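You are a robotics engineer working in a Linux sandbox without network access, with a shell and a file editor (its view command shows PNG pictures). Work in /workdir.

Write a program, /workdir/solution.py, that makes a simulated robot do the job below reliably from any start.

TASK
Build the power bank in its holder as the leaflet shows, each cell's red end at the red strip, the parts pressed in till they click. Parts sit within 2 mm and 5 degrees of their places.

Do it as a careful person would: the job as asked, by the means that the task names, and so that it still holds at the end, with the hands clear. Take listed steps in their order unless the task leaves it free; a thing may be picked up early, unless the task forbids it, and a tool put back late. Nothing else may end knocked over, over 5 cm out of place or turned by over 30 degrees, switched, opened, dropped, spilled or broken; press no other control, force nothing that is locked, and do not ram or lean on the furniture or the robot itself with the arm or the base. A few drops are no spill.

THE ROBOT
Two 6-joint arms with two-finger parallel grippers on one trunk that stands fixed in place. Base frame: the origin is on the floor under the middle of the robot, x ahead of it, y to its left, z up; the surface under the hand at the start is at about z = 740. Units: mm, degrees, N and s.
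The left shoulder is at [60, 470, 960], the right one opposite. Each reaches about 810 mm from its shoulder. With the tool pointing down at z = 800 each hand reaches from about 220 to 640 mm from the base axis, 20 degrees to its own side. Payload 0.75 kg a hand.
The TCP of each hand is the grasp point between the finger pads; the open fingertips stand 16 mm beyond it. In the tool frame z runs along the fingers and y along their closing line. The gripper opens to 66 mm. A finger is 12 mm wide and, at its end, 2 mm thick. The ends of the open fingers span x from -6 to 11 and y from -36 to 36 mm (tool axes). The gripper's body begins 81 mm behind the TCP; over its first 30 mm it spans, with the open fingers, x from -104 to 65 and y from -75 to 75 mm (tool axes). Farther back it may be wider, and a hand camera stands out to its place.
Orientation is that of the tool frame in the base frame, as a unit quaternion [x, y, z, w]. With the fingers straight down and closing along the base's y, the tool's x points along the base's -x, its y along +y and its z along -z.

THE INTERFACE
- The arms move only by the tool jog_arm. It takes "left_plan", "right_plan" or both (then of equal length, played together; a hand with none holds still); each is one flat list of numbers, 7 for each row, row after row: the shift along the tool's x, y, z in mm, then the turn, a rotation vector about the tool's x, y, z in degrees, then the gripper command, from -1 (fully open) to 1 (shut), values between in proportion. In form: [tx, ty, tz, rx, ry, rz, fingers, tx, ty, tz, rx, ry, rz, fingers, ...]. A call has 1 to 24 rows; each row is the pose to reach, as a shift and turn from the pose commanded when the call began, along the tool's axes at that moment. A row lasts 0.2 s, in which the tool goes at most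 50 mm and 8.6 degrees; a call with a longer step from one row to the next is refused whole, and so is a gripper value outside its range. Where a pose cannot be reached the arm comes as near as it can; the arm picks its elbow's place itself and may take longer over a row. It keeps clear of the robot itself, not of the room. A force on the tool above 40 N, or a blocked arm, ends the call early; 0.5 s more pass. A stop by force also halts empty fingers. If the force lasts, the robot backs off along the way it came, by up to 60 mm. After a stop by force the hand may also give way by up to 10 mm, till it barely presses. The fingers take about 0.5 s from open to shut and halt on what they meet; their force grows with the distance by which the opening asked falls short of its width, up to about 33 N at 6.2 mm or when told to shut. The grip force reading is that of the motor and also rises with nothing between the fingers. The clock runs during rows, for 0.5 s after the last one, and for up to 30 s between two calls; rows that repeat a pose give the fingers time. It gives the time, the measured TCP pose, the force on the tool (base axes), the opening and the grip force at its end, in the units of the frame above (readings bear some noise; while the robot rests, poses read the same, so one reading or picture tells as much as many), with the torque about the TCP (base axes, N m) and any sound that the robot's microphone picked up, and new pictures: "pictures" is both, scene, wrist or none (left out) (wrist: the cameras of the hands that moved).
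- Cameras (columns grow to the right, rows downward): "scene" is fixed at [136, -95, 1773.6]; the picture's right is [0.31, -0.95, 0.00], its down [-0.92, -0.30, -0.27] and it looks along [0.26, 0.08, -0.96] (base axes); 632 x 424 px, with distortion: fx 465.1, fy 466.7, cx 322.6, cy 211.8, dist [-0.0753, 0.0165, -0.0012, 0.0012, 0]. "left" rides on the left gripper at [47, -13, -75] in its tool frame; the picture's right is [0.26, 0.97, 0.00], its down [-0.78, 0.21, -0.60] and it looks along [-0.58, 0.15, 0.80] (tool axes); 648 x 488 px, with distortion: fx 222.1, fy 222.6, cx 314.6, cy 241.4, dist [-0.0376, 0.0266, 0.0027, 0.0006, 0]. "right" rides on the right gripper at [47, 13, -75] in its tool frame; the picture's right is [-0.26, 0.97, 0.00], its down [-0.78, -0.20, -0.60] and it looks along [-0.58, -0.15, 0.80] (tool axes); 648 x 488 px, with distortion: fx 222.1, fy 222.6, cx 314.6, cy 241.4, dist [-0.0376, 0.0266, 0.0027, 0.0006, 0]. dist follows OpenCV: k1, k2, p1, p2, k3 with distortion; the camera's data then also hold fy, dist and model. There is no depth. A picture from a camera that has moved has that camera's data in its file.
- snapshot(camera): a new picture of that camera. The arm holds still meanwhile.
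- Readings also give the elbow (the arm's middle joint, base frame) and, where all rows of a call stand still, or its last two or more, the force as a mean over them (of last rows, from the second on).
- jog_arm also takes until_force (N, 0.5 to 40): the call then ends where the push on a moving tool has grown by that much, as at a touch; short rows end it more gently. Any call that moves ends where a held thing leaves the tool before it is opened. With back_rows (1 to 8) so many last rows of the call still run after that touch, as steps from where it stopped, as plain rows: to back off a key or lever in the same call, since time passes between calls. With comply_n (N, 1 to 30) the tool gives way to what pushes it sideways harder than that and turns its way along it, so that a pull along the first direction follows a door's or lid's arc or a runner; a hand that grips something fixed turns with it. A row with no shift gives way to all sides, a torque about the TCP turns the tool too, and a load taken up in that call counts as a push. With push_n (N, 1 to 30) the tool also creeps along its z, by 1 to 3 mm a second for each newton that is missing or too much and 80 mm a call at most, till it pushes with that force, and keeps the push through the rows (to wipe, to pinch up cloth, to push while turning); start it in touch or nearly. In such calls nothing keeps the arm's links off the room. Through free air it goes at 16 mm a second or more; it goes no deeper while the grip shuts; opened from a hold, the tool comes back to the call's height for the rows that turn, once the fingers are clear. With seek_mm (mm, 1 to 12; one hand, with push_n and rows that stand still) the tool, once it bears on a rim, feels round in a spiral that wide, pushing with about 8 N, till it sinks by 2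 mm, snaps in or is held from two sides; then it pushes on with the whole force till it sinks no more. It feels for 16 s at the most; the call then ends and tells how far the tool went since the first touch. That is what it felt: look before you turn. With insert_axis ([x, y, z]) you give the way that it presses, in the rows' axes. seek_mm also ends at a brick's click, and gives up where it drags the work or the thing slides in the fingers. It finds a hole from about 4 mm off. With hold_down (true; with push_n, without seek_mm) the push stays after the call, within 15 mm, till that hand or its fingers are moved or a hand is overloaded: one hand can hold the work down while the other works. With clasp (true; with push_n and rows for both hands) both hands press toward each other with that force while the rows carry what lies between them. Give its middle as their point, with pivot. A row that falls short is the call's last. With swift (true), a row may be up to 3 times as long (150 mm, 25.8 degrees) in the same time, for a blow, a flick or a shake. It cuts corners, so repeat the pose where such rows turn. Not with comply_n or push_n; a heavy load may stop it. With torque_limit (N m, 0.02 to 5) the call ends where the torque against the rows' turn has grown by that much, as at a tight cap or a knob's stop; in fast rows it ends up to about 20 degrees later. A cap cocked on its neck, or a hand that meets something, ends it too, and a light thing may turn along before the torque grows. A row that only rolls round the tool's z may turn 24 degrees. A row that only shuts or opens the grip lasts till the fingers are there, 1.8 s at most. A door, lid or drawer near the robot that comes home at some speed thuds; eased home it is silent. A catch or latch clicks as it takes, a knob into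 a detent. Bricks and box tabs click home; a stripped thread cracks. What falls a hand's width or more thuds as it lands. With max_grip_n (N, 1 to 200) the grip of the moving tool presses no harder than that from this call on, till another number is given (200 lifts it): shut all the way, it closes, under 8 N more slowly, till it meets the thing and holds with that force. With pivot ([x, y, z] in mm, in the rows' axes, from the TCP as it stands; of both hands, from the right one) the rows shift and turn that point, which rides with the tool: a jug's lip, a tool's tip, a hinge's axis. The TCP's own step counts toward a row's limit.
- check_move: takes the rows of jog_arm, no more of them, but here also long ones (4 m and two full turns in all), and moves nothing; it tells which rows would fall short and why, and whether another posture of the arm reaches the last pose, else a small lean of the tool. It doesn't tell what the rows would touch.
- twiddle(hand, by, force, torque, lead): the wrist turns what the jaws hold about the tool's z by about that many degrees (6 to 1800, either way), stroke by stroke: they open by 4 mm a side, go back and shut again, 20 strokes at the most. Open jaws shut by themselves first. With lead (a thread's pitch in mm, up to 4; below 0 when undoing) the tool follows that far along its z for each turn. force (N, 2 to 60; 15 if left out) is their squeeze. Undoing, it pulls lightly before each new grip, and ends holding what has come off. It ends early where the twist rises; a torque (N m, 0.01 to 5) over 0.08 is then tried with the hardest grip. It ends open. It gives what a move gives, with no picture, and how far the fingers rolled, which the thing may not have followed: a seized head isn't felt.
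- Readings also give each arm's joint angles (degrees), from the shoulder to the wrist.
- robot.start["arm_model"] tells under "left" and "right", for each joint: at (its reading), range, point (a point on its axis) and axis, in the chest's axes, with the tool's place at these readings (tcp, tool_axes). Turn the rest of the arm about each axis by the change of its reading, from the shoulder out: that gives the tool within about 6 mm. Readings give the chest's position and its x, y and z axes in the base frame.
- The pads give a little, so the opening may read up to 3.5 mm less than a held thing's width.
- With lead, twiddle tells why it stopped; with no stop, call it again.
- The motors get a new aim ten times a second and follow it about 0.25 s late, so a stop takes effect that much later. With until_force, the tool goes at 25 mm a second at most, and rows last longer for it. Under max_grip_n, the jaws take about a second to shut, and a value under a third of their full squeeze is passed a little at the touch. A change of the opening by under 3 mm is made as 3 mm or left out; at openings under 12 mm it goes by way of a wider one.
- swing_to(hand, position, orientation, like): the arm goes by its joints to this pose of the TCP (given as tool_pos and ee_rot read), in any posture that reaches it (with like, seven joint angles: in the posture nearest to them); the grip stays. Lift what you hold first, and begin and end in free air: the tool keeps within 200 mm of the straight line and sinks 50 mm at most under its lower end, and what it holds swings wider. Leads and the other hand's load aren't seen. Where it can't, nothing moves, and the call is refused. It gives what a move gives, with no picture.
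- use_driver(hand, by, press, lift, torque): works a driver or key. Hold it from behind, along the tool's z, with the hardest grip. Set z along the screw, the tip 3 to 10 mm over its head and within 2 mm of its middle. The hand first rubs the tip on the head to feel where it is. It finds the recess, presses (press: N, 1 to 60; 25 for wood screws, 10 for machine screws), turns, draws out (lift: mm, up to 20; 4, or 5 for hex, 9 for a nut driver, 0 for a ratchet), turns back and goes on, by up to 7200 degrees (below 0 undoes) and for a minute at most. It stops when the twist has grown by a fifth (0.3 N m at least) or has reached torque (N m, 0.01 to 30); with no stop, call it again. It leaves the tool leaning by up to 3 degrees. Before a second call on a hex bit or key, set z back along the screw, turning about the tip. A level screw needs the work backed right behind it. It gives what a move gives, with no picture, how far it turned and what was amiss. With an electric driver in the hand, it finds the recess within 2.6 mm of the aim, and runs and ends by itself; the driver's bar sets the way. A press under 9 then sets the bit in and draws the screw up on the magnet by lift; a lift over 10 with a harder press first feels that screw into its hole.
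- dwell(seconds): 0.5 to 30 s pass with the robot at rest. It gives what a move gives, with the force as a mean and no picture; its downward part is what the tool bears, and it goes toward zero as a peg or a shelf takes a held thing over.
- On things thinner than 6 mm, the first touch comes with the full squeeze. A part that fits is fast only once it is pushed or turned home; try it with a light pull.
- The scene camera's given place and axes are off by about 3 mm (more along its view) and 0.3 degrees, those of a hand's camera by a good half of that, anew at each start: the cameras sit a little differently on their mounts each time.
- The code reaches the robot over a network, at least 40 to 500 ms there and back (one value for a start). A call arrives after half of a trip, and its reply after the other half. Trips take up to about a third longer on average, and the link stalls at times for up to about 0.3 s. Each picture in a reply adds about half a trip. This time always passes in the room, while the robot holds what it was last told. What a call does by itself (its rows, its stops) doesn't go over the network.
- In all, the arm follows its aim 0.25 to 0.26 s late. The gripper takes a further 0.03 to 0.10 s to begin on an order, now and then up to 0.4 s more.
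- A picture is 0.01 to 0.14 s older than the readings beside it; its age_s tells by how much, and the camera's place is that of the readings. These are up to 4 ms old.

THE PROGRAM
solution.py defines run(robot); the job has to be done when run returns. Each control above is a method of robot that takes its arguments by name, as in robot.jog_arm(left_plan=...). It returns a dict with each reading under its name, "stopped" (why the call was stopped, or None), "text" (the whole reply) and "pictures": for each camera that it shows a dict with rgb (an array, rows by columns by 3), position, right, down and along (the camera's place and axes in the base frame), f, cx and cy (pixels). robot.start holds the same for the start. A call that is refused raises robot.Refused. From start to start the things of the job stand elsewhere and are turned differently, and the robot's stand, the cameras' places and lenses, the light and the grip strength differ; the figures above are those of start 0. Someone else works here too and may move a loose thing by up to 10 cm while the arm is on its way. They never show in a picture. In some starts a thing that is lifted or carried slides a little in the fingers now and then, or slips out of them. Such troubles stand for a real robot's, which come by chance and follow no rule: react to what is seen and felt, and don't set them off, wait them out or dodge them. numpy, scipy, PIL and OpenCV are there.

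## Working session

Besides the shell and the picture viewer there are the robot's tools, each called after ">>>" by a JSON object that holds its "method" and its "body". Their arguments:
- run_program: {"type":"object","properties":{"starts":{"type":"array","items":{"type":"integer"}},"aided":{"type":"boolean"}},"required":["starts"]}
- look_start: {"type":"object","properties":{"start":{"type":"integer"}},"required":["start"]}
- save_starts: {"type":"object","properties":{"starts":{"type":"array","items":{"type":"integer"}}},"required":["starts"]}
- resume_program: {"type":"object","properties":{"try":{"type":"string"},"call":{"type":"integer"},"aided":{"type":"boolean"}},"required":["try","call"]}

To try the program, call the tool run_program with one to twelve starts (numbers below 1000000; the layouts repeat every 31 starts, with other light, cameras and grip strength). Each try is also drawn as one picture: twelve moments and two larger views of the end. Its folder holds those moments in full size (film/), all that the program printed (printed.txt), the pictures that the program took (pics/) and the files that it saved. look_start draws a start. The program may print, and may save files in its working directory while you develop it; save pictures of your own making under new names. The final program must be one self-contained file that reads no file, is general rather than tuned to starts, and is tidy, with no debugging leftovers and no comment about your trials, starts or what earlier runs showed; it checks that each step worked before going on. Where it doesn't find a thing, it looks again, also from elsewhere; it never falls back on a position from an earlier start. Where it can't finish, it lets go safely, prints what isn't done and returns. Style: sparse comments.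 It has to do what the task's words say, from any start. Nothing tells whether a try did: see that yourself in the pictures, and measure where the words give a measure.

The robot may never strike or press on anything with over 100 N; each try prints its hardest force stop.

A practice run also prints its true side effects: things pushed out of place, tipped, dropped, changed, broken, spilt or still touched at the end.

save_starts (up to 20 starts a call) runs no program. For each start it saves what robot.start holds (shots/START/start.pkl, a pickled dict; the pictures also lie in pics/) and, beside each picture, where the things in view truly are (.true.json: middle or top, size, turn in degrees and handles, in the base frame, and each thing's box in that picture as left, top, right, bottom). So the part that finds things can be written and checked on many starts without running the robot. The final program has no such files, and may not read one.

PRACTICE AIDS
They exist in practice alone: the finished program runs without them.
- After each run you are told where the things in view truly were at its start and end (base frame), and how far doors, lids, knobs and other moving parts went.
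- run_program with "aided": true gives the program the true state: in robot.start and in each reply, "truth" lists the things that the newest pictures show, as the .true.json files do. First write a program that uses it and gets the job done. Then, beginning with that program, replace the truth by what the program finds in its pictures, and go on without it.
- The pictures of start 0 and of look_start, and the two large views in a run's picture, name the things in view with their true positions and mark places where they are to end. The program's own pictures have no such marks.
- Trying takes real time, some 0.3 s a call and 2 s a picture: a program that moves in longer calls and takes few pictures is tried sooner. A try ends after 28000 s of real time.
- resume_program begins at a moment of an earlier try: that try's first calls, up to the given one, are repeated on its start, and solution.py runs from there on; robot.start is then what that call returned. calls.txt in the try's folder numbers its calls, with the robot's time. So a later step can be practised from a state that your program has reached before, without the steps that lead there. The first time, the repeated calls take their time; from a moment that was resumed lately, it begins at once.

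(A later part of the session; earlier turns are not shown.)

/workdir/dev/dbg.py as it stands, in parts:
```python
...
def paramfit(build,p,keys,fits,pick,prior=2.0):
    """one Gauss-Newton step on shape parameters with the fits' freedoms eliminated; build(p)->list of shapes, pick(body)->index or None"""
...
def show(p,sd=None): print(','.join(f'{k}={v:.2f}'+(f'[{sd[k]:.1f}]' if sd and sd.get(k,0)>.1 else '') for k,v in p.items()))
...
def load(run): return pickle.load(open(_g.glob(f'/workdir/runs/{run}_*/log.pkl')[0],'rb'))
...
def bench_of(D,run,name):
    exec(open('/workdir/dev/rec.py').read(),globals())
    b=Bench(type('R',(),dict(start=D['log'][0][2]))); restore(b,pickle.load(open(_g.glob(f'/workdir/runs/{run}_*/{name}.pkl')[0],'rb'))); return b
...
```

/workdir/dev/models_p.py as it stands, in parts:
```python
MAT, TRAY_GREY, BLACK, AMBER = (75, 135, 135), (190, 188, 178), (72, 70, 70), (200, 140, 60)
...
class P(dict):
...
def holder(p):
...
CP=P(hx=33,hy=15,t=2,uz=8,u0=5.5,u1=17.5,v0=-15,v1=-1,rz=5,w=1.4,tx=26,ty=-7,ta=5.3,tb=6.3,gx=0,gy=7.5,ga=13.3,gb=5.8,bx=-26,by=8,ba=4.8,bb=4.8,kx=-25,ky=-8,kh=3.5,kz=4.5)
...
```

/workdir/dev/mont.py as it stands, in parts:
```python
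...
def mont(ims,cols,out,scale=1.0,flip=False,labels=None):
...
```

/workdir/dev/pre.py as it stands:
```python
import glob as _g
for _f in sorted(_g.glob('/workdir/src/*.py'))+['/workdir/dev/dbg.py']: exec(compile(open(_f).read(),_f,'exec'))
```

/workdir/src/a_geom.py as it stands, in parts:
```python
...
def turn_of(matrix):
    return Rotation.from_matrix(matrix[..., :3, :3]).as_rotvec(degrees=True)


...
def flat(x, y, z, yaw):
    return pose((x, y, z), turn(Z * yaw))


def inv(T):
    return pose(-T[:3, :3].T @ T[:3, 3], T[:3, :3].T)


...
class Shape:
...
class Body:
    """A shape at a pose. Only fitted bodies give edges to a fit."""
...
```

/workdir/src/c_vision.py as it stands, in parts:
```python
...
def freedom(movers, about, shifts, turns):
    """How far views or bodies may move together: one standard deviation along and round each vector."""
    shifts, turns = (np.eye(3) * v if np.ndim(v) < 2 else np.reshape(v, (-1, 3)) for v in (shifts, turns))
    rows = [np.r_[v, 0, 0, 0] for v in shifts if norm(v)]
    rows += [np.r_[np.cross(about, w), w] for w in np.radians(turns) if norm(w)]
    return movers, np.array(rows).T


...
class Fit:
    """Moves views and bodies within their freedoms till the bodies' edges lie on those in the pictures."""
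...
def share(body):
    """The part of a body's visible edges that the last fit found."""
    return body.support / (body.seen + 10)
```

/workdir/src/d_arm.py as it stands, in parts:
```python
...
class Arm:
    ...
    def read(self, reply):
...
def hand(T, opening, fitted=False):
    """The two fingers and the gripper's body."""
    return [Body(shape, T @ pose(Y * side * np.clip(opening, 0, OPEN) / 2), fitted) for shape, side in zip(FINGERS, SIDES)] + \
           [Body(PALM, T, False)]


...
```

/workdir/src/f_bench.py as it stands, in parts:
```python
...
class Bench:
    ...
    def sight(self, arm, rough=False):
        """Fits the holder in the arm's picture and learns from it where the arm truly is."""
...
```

View /workdir/v/a.png

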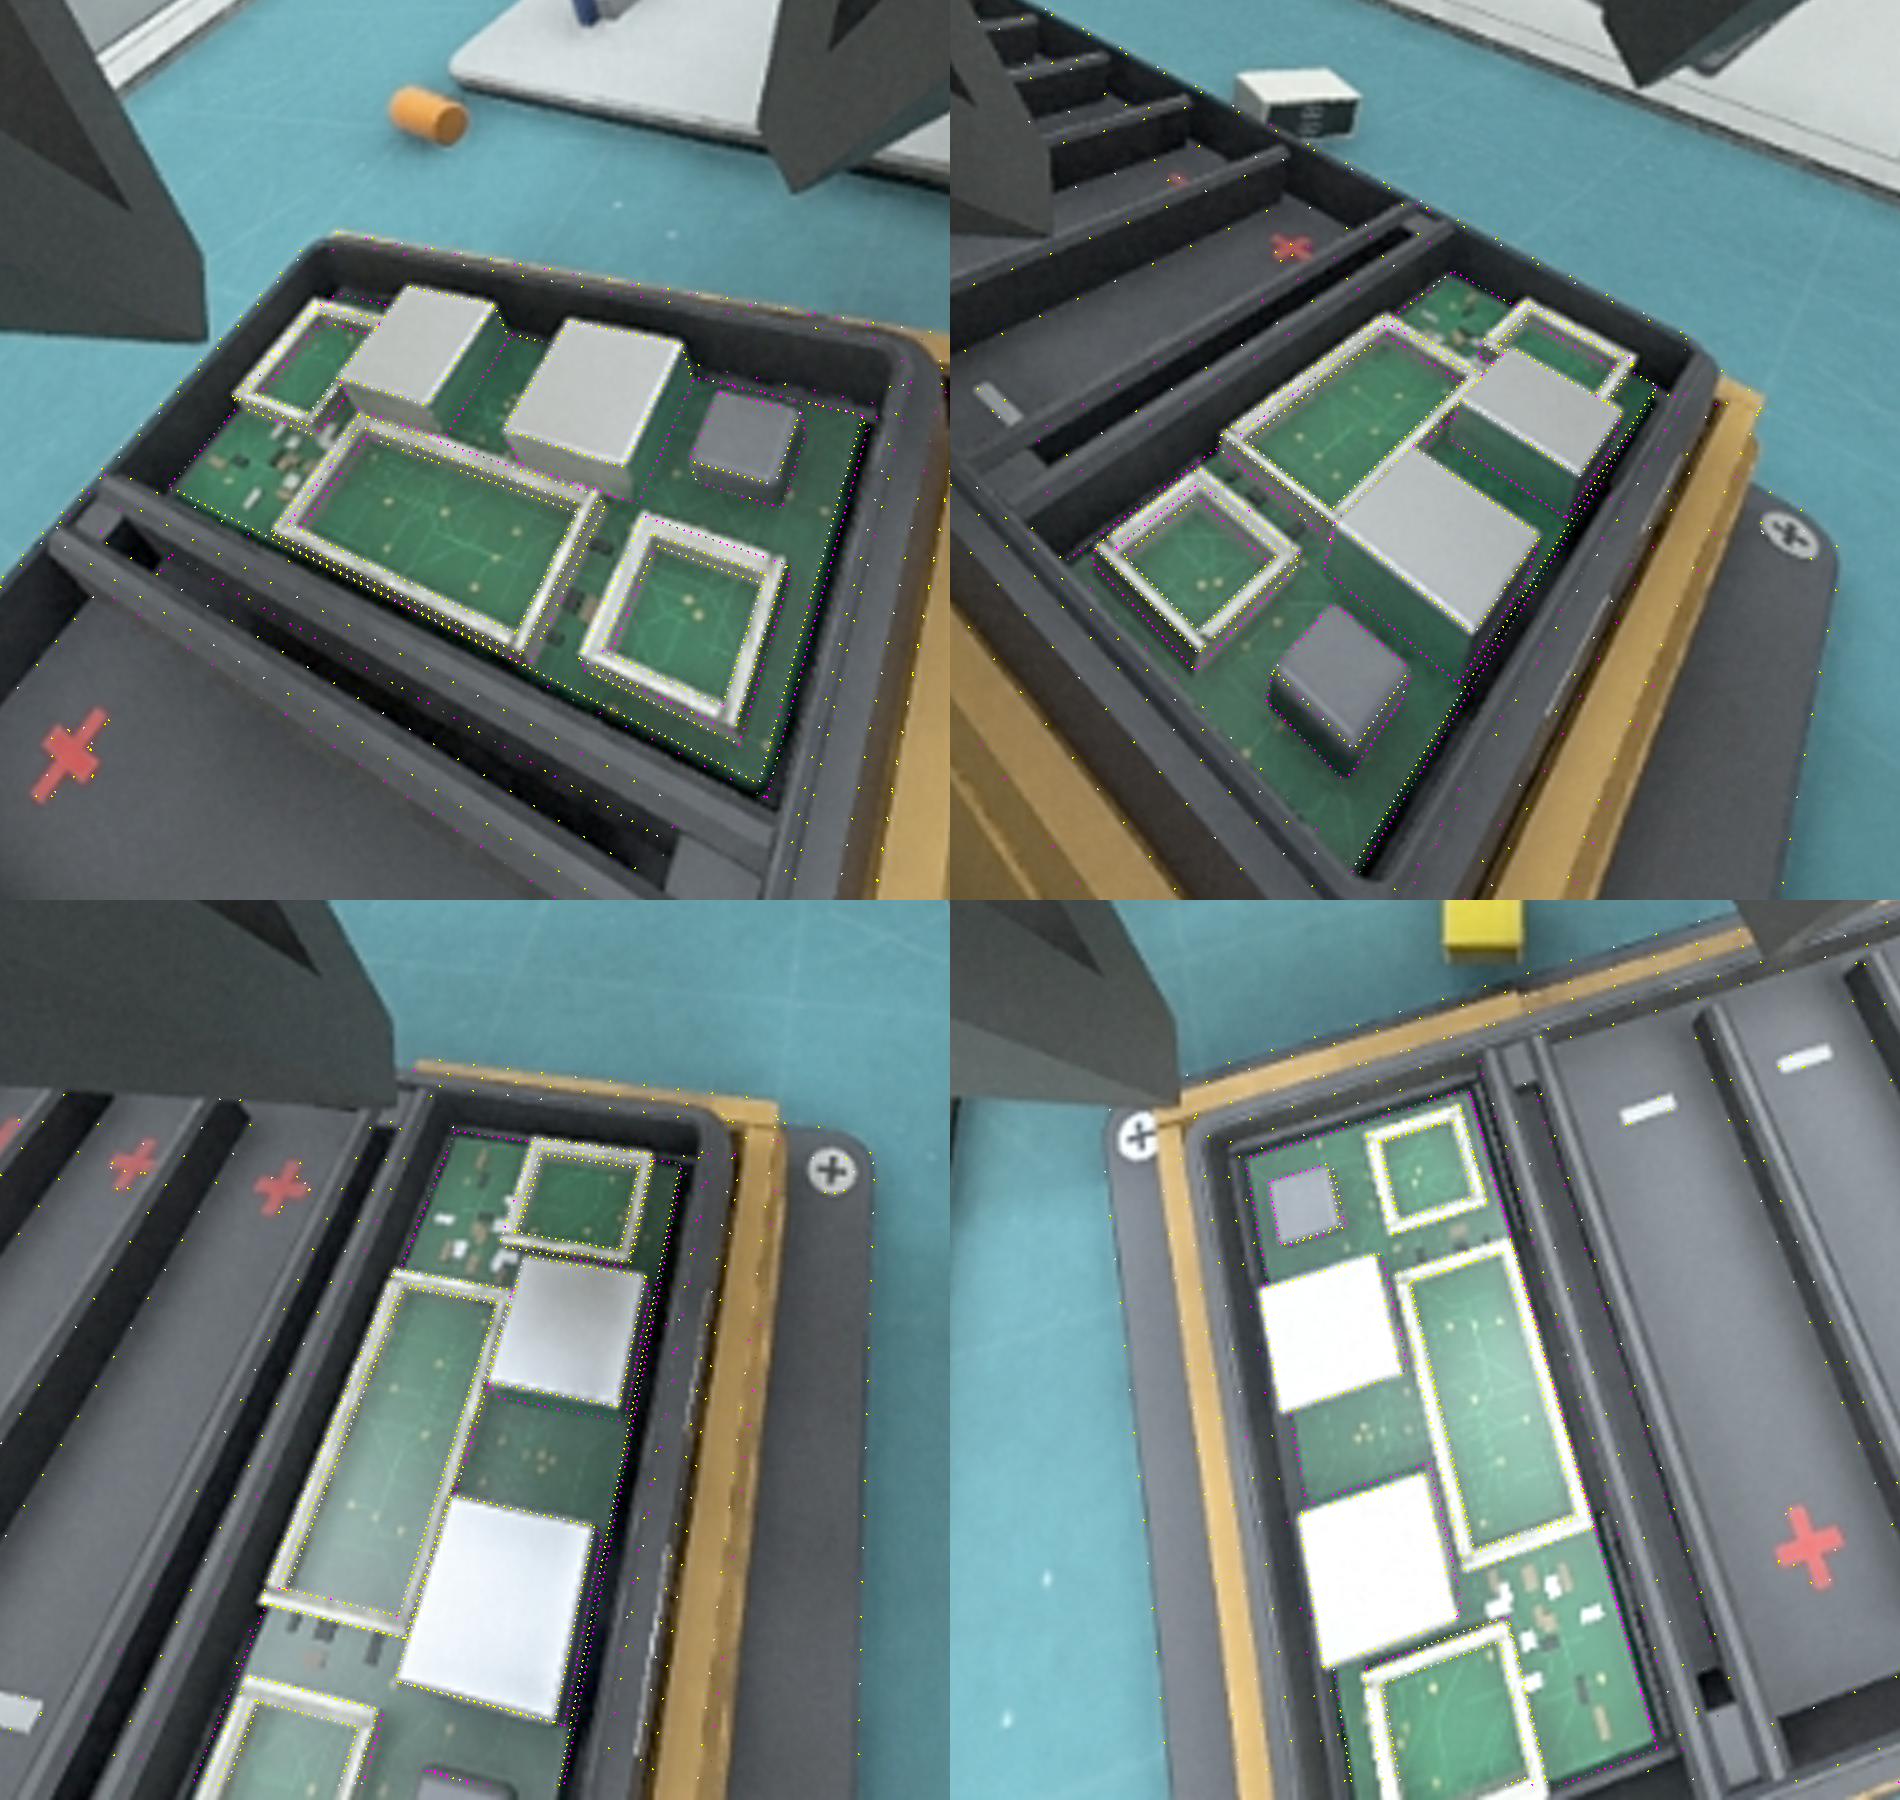

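```bash
cd /workdir; python - <<'E'
p='dev/models_p.py'; s=open(p).read()
s+='''
def split(p):
    S=holder(p).solids; fr=[x for x in S if tuple(x.colour) in ((80,78,80),AMBER,(215,215,210))]
    return [Shape(fr),Shape([x for x in S if not any(x is y for y in fr)])]
CP.update(hx=32.64,hy=14.69,t=2.50,uz=7.59,u0=4.71,u1=17.06,v0=-14.17,v1=-0.66,rz=4.07,w=1.21,tx=26.02,ty=-3.81,ta=5.28,tb=6.28,gx=0.06,gy=7.62,ga=13.30,gb=5.74,bx=-24.79,by=7.09,ba=4.75,bb=4.81,kx=-24.90,ky=-7.84,kh=3.67,kz=5.47)
'''
open(p,'w').write(s)
E
cat > /tmp/t12.py <<'E'
exec(open('/workdir/dev/pre.py').read())
G=dict(globals()); exec(open('dev/models_p.py').read(),G)
hp=P(G['HP']); cp=P(G['CP'])
sets=[]
D=load('018'); b=bench_of(D,'018','a'); A=b.arms[1]; V=[]
for i in D['V']['charger']:
    A.read(D['log'][i][2]); v=b.sight(A); V.append((v,hand(A.tool,66)[:2]))
sets.append((V,b.holder.T,Body(G['charger'](cp),b.holder.T@flat(0,-70.4,19.2,0))))
D=load('013'); b=bench_of(D,'013','a'); V=[]
for i,(n,k,r) in enumerate(D['log']):
    if n=='jog_arm' and k['pictures']=='wrist' and i>7 and i not in(14,15,16) and i not in range(25,34):
        A=b.arms['right_plan' in k]; A.read(r); v=b.sight(A)
        if v: V.append((v,hand(A.tool,66)[:2]))
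sets.append((V,b.holder.T,None)); print(len(V))
S=[(V,Body(None,T),Body(None,T),ch) for V,T,ch in sets]
keys=[k for k in hp if k not in('pr','oz','fz','er','bl','wl','cy','cl')]
for it in range(6):
    fr,sh=G['split'](hp); F=[]
    for V,f,s,ch in S:
        f.shape,s.shape=fr,sh
        if ch: ch.shape=G['charger'](cp)
        F.append(Fit([(v,[f,s]+([ch] if ch else [])+h) for v,h in V],[freedom([s],s.middle,1,1)]+([freedom([ch],ch.middle,1,1)] if ch else [])+[freedom([v],v.T[:3,3],2,1) for v,_ in V],(4,3),1500))
        E=inv(f.T)@s.T; print(E[:3,3],turn_of(E),'%.2f %.2f'%(share(f),share(s)),end=' | ')
        if ch: E=inv(s.T)@ch.T; print(E[:3,3],turn_of(E),end=' || ')
    print()
    sd=paramfit(G['split'],hp,keys,F,lambda x:0 if x.shape is fr else 1 if x.shape is sh else None,.5)
    sd2=paramfit(lambda p:[G['charger'](p)],cp,[k for k in cp if k!='t'],F[:1],lambda x:0 if x is S[0][3] else None,.5)
show(hp,sd); show(cp,sd2); show(G['HP'])
E
python /tmp/t12.py
```

```text
14
[0.09 0.28 0.25] [ 0.11 -0.07 -0.07] 0.77 0.78 | [  0.17 -70.49  19.35] [ 1.4  -0.46  0.02] || [ 0.05  0.1  -0.02] [ 0.06 -0.01  0.03] 0.89 0.87 | 
[0.08 0.11 0.72] [ 0.14 -0.24 -0.07] 0.78 0.78 | [  0.22 -70.41  19.24] [ 1.39 -0.42 -0.  ] || [0.03 0.05 0.44] [ 0.1  -0.16  0.03] 0.88 0.87 | 
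[0.08 0.06 0.89] [ 0.18 -0.25 -0.06] 0.78 0.80 | [  0.23 -70.4   19.29] [ 1.37 -0.51 -0.02] || [0.02 0.04 0.62] [ 0.11 -0.22  0.03] 0.88 0.88 | 
[0.08 0.07 0.94] [ 0.2  -0.24 -0.07] 0.78 0.82 | [  0.23 -70.42  19.38] [ 1.31 -0.53 -0.01] || [0.03 0.03 0.71] [ 0.11 -0.27  0.03] 0.88 0.88 | 
[0.08 0.07 0.97] [ 0.17 -0.26 -0.07] 0.78 0.82 | [  0.22 -70.46  19.43] [ 1.29 -0.52 -0.02] || [0.03 0.02 0.79] [ 0.11 -0.27  0.02] 0.89 0.88 | 
[0.08 0.12 0.98] [ 0.17 -0.27 -0.08] 0.78 0.83 | [  0.19 -70.53  19.6 ] [ 1.33 -0.45  0.01] || [0.02 0.02 0.83] [ 0.1  -0.27  0.02] 0.88 0.88 | 
px=49.53,py=109.43,pr=5.60,pz=5.41,sx=42.85,sy=103.56,sr=3.24,ox=43.54,oy=96.17,oz=15.54,wx=40.01,wy=92.77,wz=21.26,wl=46.00,ex=38.78,ey=91.71,er=4.51,ez=25.15,ix=35.56,iy=88.48,lx=36.52,ly=89.18,lz=27.60,fz=18.00,cx=23.87,cy=75.70,cl=3.49,cw=1.06,dl=3.58,dw=0.92,dx=32.60,dt=1.48,dz=26.18,gy=-49.04,gi=1.79,go=4.53,gx=30.32,gz=26.16,by=-70.83,bx=33.15,bw=15.13,bt=1.62,bz=19.81[0.1],bl=15.00
hx=32.87,hy=14.80,t=2.50,uz=7.13,u0=4.72,u1=17.07,v0=-14.20,v1=-0.68,rz=3.62,w=1.23,tx=25.97,ty=-3.83,ta=5.26,tb=6.27,gx=0.01,gy=7.60,ga=13.28,gb=5.72,bx=-24.85,by=7.09,ba=4.77,bb=4.80,kx=-24.97,ky=-7.88,kh=3.69,kz=5.07[0.1]
px=49.47,py=109.31,pr=5.60,pz=4.91,sx=42.80,sy=103.35,sr=3.21,ox=43.50,oy=95.89,oz=15.54,wx=39.83,wy=92.53,wz=20.70,wl=46.00,ex=38.83,ey=91.66,er=4.51,ez=25.36,ix=35.66,iy=88.39,lx=36.58,ly=89.07,lz=27.65,fz=18.00,cx=23.86,cy=75.70,cl=3.49,cw=1.00,dl=3.56,dw=0.87,dx=32.55,dt=1.51,dz=26.28,gy=-49.30,gi=1.90,go=4.00,gx=30.14,gz=27.45,by=-70.89,bx=33.35,bw=15.20,bt=1.35,bz=20.04,bl=15.00
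```

```bash
cd /workdir; cat > /tmp/t13.py <<'E'
exec(open('/workdir/dev/pre.py').read())
ims=[];lab=[]
for s in (0,3,6,7,9,11,12,14,16,21,24,27):
    st=pickle.load(open(f'shots/{s}/start.pkl','rb'))
    for c in ('left','right'): ims.append(st['pictures'][c]['rgb']); lab.append(f'{s}{c[0]}')
mont(ims,6,'v/a.png',.5,False,lab)
E
python /tmp/t13.py
```

```text
(no output)
```

View /workdir/v/a.png

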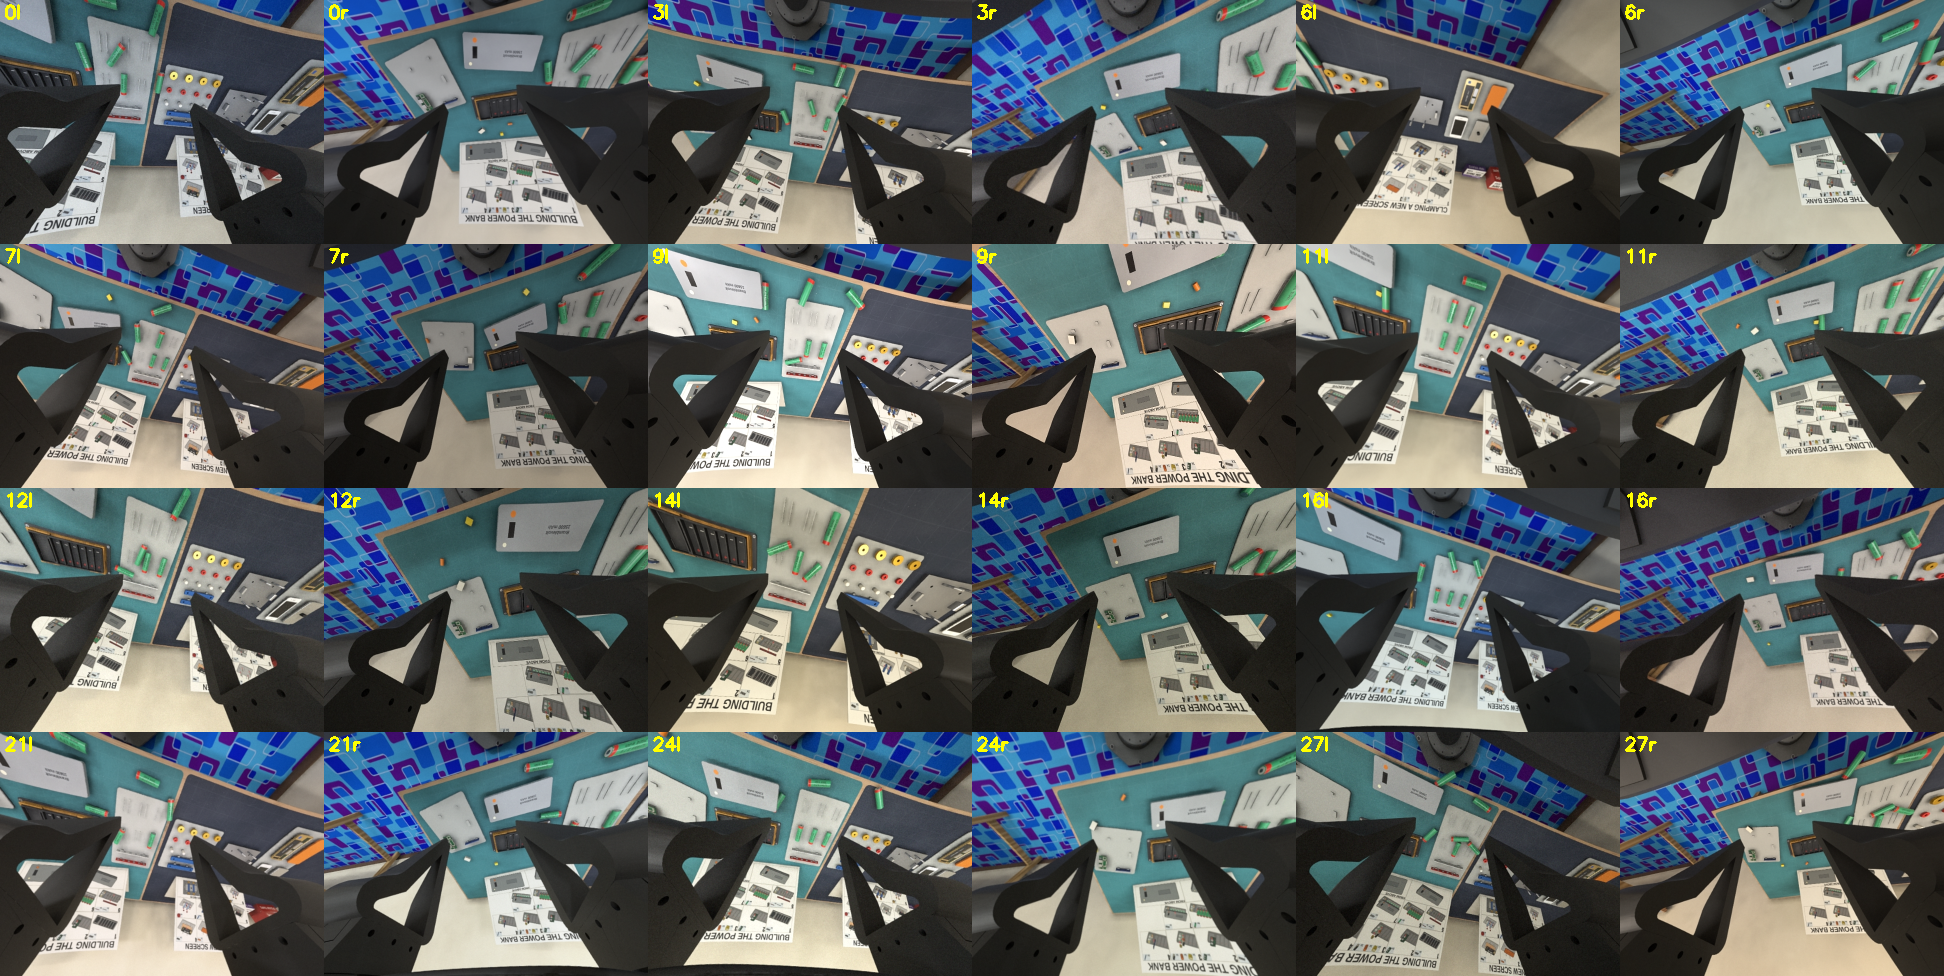

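```bash
cd /workdir && ls -la . src dev && wc -l src/*.py dev/*.py && cat src/a_geom.py src/b_models.py
```

```text
.:
total 96
drwxr-xr-x  9 agent agent  4096 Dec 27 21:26 .
drwxr-xr-x 22 root  root   4096 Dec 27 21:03 ..
drwxr-xr-x  2 agent agent  4096 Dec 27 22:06 dev
drwxr-xr-x  2 agent agent  4096 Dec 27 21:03 pics
drwxr-xr-x 18 agent agent  4096 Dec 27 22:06 runs
drwxr-xr-x 36 agent agent  4096 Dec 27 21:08 shots
-rw-r--r--  1 agent agent 56961 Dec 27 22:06 solution.py
drwxr-xr-x  2 agent agent  4096 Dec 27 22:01 src
drwxr-xr-x  3 agent agent  4096 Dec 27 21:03 start0
drwxr-xr-x  2 agent agent  4096 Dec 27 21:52 v

dev:
total 80
drwxr-xr-x 2 agent agent 4096 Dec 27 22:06 .
drwxr-xr-x 9 agent agent 4096 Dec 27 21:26 ..
-rw-r--r-- 1 agent agent 3413 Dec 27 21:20 base0.py
-rw-r--r-- 1 agent agent  239 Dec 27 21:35 build.py
-rw-r--r-- 1 agent agent 1180 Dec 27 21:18 cam0.py
-rw-r--r-- 1 agent agent 4805 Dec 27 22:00 dbg.py
-rw-r--r-- 1 agent agent 1588 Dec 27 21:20 e1.py
-rw-r--r-- 1 agent agent 1935 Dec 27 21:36 e2.py
-rw-r--r-- 1 agent agent 1527 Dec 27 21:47 e3.py
-rw-r--r-- 1 agent agent  889 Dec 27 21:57 e4.py
-rw-r--r-- 1 agent agent 2531 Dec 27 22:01 e5.py
-rw-r--r-- 1 agent agent  809 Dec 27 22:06 e6.py
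-rw-r--r-- 1 agent agent 5181 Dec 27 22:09 models_p.py
-rw-r--r-- 1 agent agent  685 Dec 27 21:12 mont.py
-rw-r--r-- 1 agent agent  805 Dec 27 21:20 orth.py
-rw-r--r-- 1 agent agent  131 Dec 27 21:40 pre.py
-rw-r--r-- 1 agent agent 1469 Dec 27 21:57 rec.py
-rw-r--r-- 1 agent agent 1928 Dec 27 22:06 x.py

src:
total 72
drwxr-xr-x 2 agent agent  4096 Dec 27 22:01 .
drwxr-xr-x 9 agent agent  4096 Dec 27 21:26 ..
-rw-r--r-- 1 agent agent  6496 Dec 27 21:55 a_geom.py
-rw-r--r-- 1 agent agent  5022 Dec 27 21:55 b_models.py
-rw-r--r-- 1 agent agent 12018 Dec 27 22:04 c_vision.py
-rw-r--r-- 1 agent agent  9851 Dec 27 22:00 d_arm.py
-rw-r--r-- 1 agent agent  3776 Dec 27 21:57 e_parts.py
-rw-r--r-- 1 agent agent  7697 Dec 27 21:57 f_bench.py
-rw-r--r-- 1 agent agent  6689 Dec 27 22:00 g_plan.py
-rw-r--r-- 1 agent agent  1206 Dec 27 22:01 h_hands.py
  179 src/a_geom.py
   83 src/b_models.py
  213 src/c_vision.py
  196 src/d_arm.py
   79 src/e_parts.py
  152 src/f_bench.py
  121 src/g_plan.py
   31 src/h_hands.py
   60 dev/base0.py
    3 dev/build.py
   20 dev/cam0.py
   82 dev/dbg.py
   31 dev/e1.py
   29 dev/e2.py
   21 dev/e3.py
   16 dev/e4.py
   34 dev/e5.py
   13 dev/e6.py
   62 dev/models_p.py
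   12 dev/mont.py
   13 dev/orth.py
    2 dev/pre.py
   27 dev/rec.py
   26 dev/x.py
 1505 total
"""Builds the power bank in its holder with two soft arms, guided by the hand cameras."""
import itertools

import cv2
import numpy as np
from scipy.spatial import ConvexHull
from scipy.spatial.transform import Rotation

TABLE = 740.0
X, Y, Z = np.eye(3)


# ---------------------------------------------------------------- poses

def turn(vector):
    """Rotation matrix of a rotation vector in degrees."""
    return cv2.Rodrigues(np.radians(np.asarray(vector, float)))[0]


def turn_of(matrix):
    return Rotation.from_matrix(matrix[..., :3, :3]).as_rotvec(degrees=True)


def pose(position=(0, 0, 0), rotation=np.eye(3)):
    T = np.eye(4)
    T[:3, :3], T[:3, 3] = rotation, position
    return T


def flat(x, y, z, yaw):
    return pose((x, y, z), turn(Z * yaw))


def inv(T):
    return pose(-T[:3, :3].T @ T[:3, 3], T[:3, :3].T)


def apply(T, points):
    """One pose applied to many points, or many poses to one point."""
    return np.asarray(points, float) @ np.swapaxes(T[..., :3, :3], -1, -2) + T[..., :3, 3]


def turned(T, vector, about):
    R = turn(vector)
    return pose(about - R @ about, R) @ T


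def shifted(T, shift):
    return pose(shift) @ T


def screw(twist):
    """Rigid motion of a twist (shift at the origin, turn in radians)."""
    v, w = twist[:3], twist[3:]
    a = np.linalg.norm(w) + 1e-9
    wv = np.cross(w, v)
    shift = v + wv * 2 * (np.sin(a / 2) / a) ** 2 + np.cross(w, wv) * ((a - np.sin(a)) / a ** 3 if a > 1e-3 else 1 / 6)
    return pose(shift, cv2.Rodrigues(w)[0])


def norm(v):
    return np.linalg.norm(v, axis=-1)


def unit(v):
    return v / (norm(v)[..., None] + 1e-12)


def heading(v):
    return np.degrees(np.arctan2(v[1], v[0]))


def wrap(angle):
    return (angle + 180) % 360 - 180


def angle_between(a, b):
    return np.degrees(np.arccos(np.clip(unit(a) @ unit(b), -1, 1)))


def gap(A, B):
    """Distance and angle between two poses."""
    return norm(A[:3, 3] - B[:3, 3]), norm(turn_of(inv(A) @ B))


def blend(A, B, u):
    return pose(A[:3, 3] + u * (B[:3, 3] - A[:3, 3]), A[:3, :3] @ turn(u * turn_of(inv(A) @ B)))


# ---------------------------------------------------------------- shapes

class Solid:
    """A convex piece of a thing. Quiet pieces hide what is behind them but give no edges."""

    def __init__(self, points, colour, quiet=False):
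        self.points, self.colour, self.quiet = np.asarray(points, float), np.array(colour, float), quiet
        hull = ConvexHull(self.points)
        same = np.abs(hull.equations[:, None] - hull.equations).max(2) < 1e-5
        first, face = np.unique(same.argmax(1), return_inverse=True)
        self.normals, self.offsets = hull.equations[first, :3], hull.equations[first, 3]
        self.edges = [(*np.delete(hull.simplices[i], k), face[i], face[j])
                      for i, row in enumerate(hull.neighbors) for k, j in enumerate(row) if i < j and face[i] != face[j]]


def prism(outline, z0, z1, colour, frame=np.eye(4), quiet=False):
    return Solid(apply(frame, [(x, y, z) for z in (z0, z1) for x, y in outline]), colour, quiet)


def box(x0, x1, y0, y1, z0, z1, colour, quiet=False):
    return prism([(x0, y0), (x1, y0), (x1, y1), (x0, y1)], z0, z1, colour, quiet=quiet)


def circle(x, y, radius, n=20):
    a = np.arange(n) * 2 * np.pi / n
    return np.c_[x + radius * np.cos(a), y + radius * np.sin(a)]


def rounded(half_x, half_y, radius):
    a = np.radians((np.arange(4)[:, None] * 90 + np.linspace(0, 90, 5)).ravel())
    sx, sy = np.repeat([1, -1, -1, 1], 5), np.repeat([1, 1, -1, -1], 5)
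    return np.c_[sx * (half_x - radius) + radius * np.cos(a), sy * (half_y - radius) + radius * np.sin(a)]


def rim(x, y, half_x, half_y, wall, z0, z1, colour):
    """Four walls round an opening."""
    a, b = half_x + wall, half_y + wall
    return [box(x + s * half_x, x + s * a, y - b, y + b, z0, z1, colour) for s in (-1, 1)] + \
           [box(x - half_x, x + half_x, y + s * half_y, y + s * b, z0, z1, colour) for s in (-1, 1)]


class Shape:
    def __init__(self, solids, grain=5):
        self.solids = solids
        self.planes = np.vstack([np.c_[s.normals, s.offsets] for s in solids])
        self.first_plane = np.cumsum([0] + [len(s.offsets) for s in solids])[:-1]
        self.skin = np.unique(np.vstack([np.linspace(s.points[a], s.points[b], int(norm(s.points[a] - s.points[b]) / grain) + 2)
                                         for s in solids for a, b, _, _ in s.edges]).round(1), axis=0)
        self.points = np.vstack([s.points for s in solids])
        self.first = np.cumsum([0] + [len(s.points) for s in solids])[:-1]
        self.low, self.high = self.points.min(0), self.points.max(0)
        self.middle, self.radius = (self.low + self.high) / 2, norm(self.high - self.low) / 2
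        rows = []
        for k, s in enumerate(solids):
            for a, b, f, g in [] if s.quiet else s.edges:
                n = int(norm(s.points[a] - s.points[b]) / 8) + 1
                rows += [(k, self.first[k] + a, self.first[k] + b, i / n, (i + 1) / n, *s.normals[f], *s.normals[g])
                         for i in range(n)]
        rows = np.array(rows).reshape(-1, 11)
        self.owner, self.ends = rows[:, 0].astype(int), rows[:, 1:3].astype(int)
        self.span, self.n1, self.n2 = rows[:, 3:5], rows[:, 5:8], rows[:, 8:]
        a, b = self.points[self.ends[:, 0]], self.points[self.ends[:, 1]]
        self.a, self.b = a + (b - a) * self.span[:, :1], a + (b - a) * self.span[:, 1:]
        self.sharp = (self.n1 * self.n2).sum(1) < 0.85


class Body:
    """A shape at a pose. Only fitted bodies give edges to a fit."""

    def __init__(self, shape, T, fitted=True):
        self.shape, self.T, self.fitted = shape, T, fitted
        self.support = self.seen = 0

    @property
    def middle(self):
        return apply(self.T, self.shape.middle)

    def distance(self, points, far):
        """How near the nearest of the points comes, below zero inside."""
        s, p = self.shape, apply(inv(self.T), points)
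        p = p[((p > s.low - far) & (p < s.high + far)).all(1)]
        return np.maximum.reduceat(p @ s.planes[:, :3].T + s.planes[:, 3], s.first_plane, axis=1).min(initial=far)


def clearance(these, those, far=6.0):
    least = far
    for a, b in itertools.product(these, those):
        if norm(a.middle - b.middle) < a.shape.radius + b.shape.radius + far:
            least = min(least, a.distance(apply(b.T, b.shape.skin), far), b.distance(apply(a.T, a.shape.skin), far))
    return least


# ---------------------------------------------------------------- the things of the job

MAT, PALE, BLACK, AMBER, INK = (75, 135, 135), (190, 188, 178), (72, 70, 70), (200, 140, 60), (35, 36, 36)
GREEN, CREAM, STEEL, BLUE, RED = (55, 125, 70), (235, 228, 205), (180, 178, 180), (70, 90, 160), (215, 70, 60)
MINT, YELLOW, ORANGE, WHITE = (80, 165, 110), (235, 205, 65), (225, 130, 55), (240, 238, 228)
SIDEWAYS = pose(rotation=turn(Y * 90))
SIDES = (-1, 1)
FLOOR = 18.0
BAYS = 75.7 - 22 * np.arange(6)
SLOT, POCKET = -49.3, -70.9
SOCKETS = {'torch': (26.4, -4.15, 5.3, 6.4), 'gauge': (0.0, 7.6, 13.45, 5.8), 'button': (-25.2, 7.07, 4.8, 4.8)}


def holder_shape():
    """The holder with the lower shell in it; the origin is on the table and the charger's pocket toward -y."""
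    shell = rounded(38.85, 91.7, 4.5)
    s = [prism(rounded(49.5, 109.3, 5.6), 0, 4.9, BLACK), box(-43.5, 43.5, -95.9, 95.9, 4.9, 15.5, AMBER),
         prism(shell, 15.5, FLOOR, BLACK), box(-30.1, 30.1, SLOT - 1.9, SLOT + 1.9, FLOOR, FLOOR + 0.1, INK)]
    for a in SIDES:
        s += [box(-39.8, 39.8, a * 92.5, a * 95.9, 15.5, 20.7, AMBER),
              prism([p for p in shell if a * p[0] > 35.7] + [(a * 35.66, b * 91.3) for b in SIDES], FLOOR, 25.4, BLACK),
              prism([(b * x, a * y) for b in SIDES for x, y in ((35.66, 88.4), (35.66, 91.3), (34.3, 91.7))], FLOOR, 25.4, BLACK),
              box(a * 35.66, a * 36.6, -86.4, 86.4, 25.4, 27.65, BLACK), box(-33.7, 33.7, a * 88.4, a * 89.1, 25.4, 27.65, BLACK),
              box(-35.66, 35.66, SLOT + a * 1.9, SLOT + a * 4, FLOOR, 27.45, BLACK),
              box(a * 30.1, a * 35.66, SLOT - 1.9, SLOT + 1.9, FLOOR, 27.45, BLACK),
              box(a * 33.35, a * 34.7, POCKET - 16.55, POCKET + 16.55, FLOOR, 20, BLACK)]
        for b in SIDES:
            s += [prism(circle(a * 42.8, b * 103.35, 3.2, 12), 4.9, 5, WHITE),
                  box(a * 39.8, a * 43.5, b * 46, b * 95.9, 15.5, 20.7, AMBER),
                  box(a * 15, a * 33.35, POCKET + b * 15.2, POCKET + b * 16.55, FLOOR, 20, BLACK)]
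    for y in BAYS:
        s += [box(20.35, 27.35, y - 1, y + 1, FLOOR, FLOOR + 0.05, RED), box(22.85, 24.85, y - 3.5, y + 3.5, FLOOR, FLOOR + 0.06, RED),
              box(-24.75, -23, y - 3.55, y + 3.55, FLOOR, FLOOR + 0.05, PALE), box(-32.55, 32.55, y + 9.5, y + 12.5, FLOOR, 26.3, BLACK)]
    return Shape(s)


def charger_shape():
    s = [box(-33, 33, -15, 15, 0, 2.5, GREEN), box(-29.1, -21.5, -11.9, -4.3, 2.5, 5.5, (105, 100, 102))]
    s += [box(a * 4.75, a * 17.45, -14.8, -0.85, 2.5, 8, STEEL) for a in SIDES]
    return Shape(s + [wall for socket in SOCKETS.values() for wall in rim(*socket, 1.3, 2.5, 4.6, CREAM)])


def guard_shape():
    return Shape([box(-30, 30, -1.4, 1.4, 0, 17, BLUE)] +
                 [box(x - 2.55, x + 2.55, -1.5, 1.5, 10.6, 15.5, (55, 55, 58)) for x in (-18, -9, 9, 18)] +
                 [box(x - 1.1, x + 1.1, -1.5, 1.5, 1.6, 5.6, (190, 160, 100)) for x in range(-12, 13, 6)])


def strip_shape(colour):
    return Shape([box(-65, 65, -1, 1, 0, 17, colour)] +
                 [prism(circle(x, 9, 4.5, 12), -1.2, 1.2, STEEL, pose(rotation=turn(X * 90))) for x in range(-55, 56, 22)])


def cell_shape():
    return Shape([prism(circle(0, 0, radius, n), a, b, colour, SIDEWAYS) for radius, n, a, b, colour in (
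        (9, 24, -32.4, 24.5, MINT), (9, 24, 24.5, 32, RED), (7, 16, -32.5, -32.4, STEEL), (7, 16, 32, 32.1, PALE))])


def lid_shape():
    return Shape([prism(rounded(39, 92, 5.3), 0, 13, STEEL), prism(circle(-25.1, -63.9, 5, 16), 13, 13.1, ORANGE),
                  prism(circle(26.3, -75, 4.1, 16), 13, 13.1, WHITE), box(-13, 13, -69.3, -57.5, 13, 13.1, INK)])


def finger_shape(side):
    """One finger in the tool's frame when the gripper is shut."""
    def section(z, x0, x1, y0, y1):
        return [(x, side * y, z) for x in (x0, x1) for y in (y0, y1)]
    middle, knee = section(-38, -21.75, 18.5, 5.45, 25.55), section(-58, -27, 27, 7.6, 37.6)
    return Shape([Solid(section(16, -2.2, 7.7, 0, 1.9) + middle, INK),
                  Solid(middle + section(-49, -27, 27, 6.8, 36.8) + knee, INK, True),
                  Solid(section(-58, -19, 19, 7.6, 40) + section(-85, -19, 19, 9, 40), INK, True)], 2.5)


SHAPES = {'holder': holder_shape(), 'charger': charger_shape(), 'guard': guard_shape(), 'cell': cell_shape(), 'lid': lid_shape(),
          'red strip': strip_shape(RED), 'white strip': strip_shape(WHITE),
          'gauge': Shape([box(-13, 13, -5.5, 5.5, 0, 15.7, CREAM), box(-13, 13, -5.5, 5.5, 15.7, 16, INK)]),
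          'torch': Shape([box(-5, 5, -6, 6, 0, 14, YELLOW), prism(circle(0, 0, 4, 12), 14, 14.1, PALE)]),
          'button': Shape([prism(circle(0, 0, 4.5), 0, 16, ORANGE), prism(circle(0, 0, 3.8), 16, 17, ORANGE)])}
FINGERS = [finger_shape(side) for side in SIDES]
PALM = Shape([box(-40, 40, -75, 75, -150, -81, INK, True), box(-104, 0, -28, 28, -140, -81, INK, True),
              box(30, 65, -32, 32, -110, -68, INK, True), box(-40, 40, -45, 45, -235, -150, INK, True)], 12)
```

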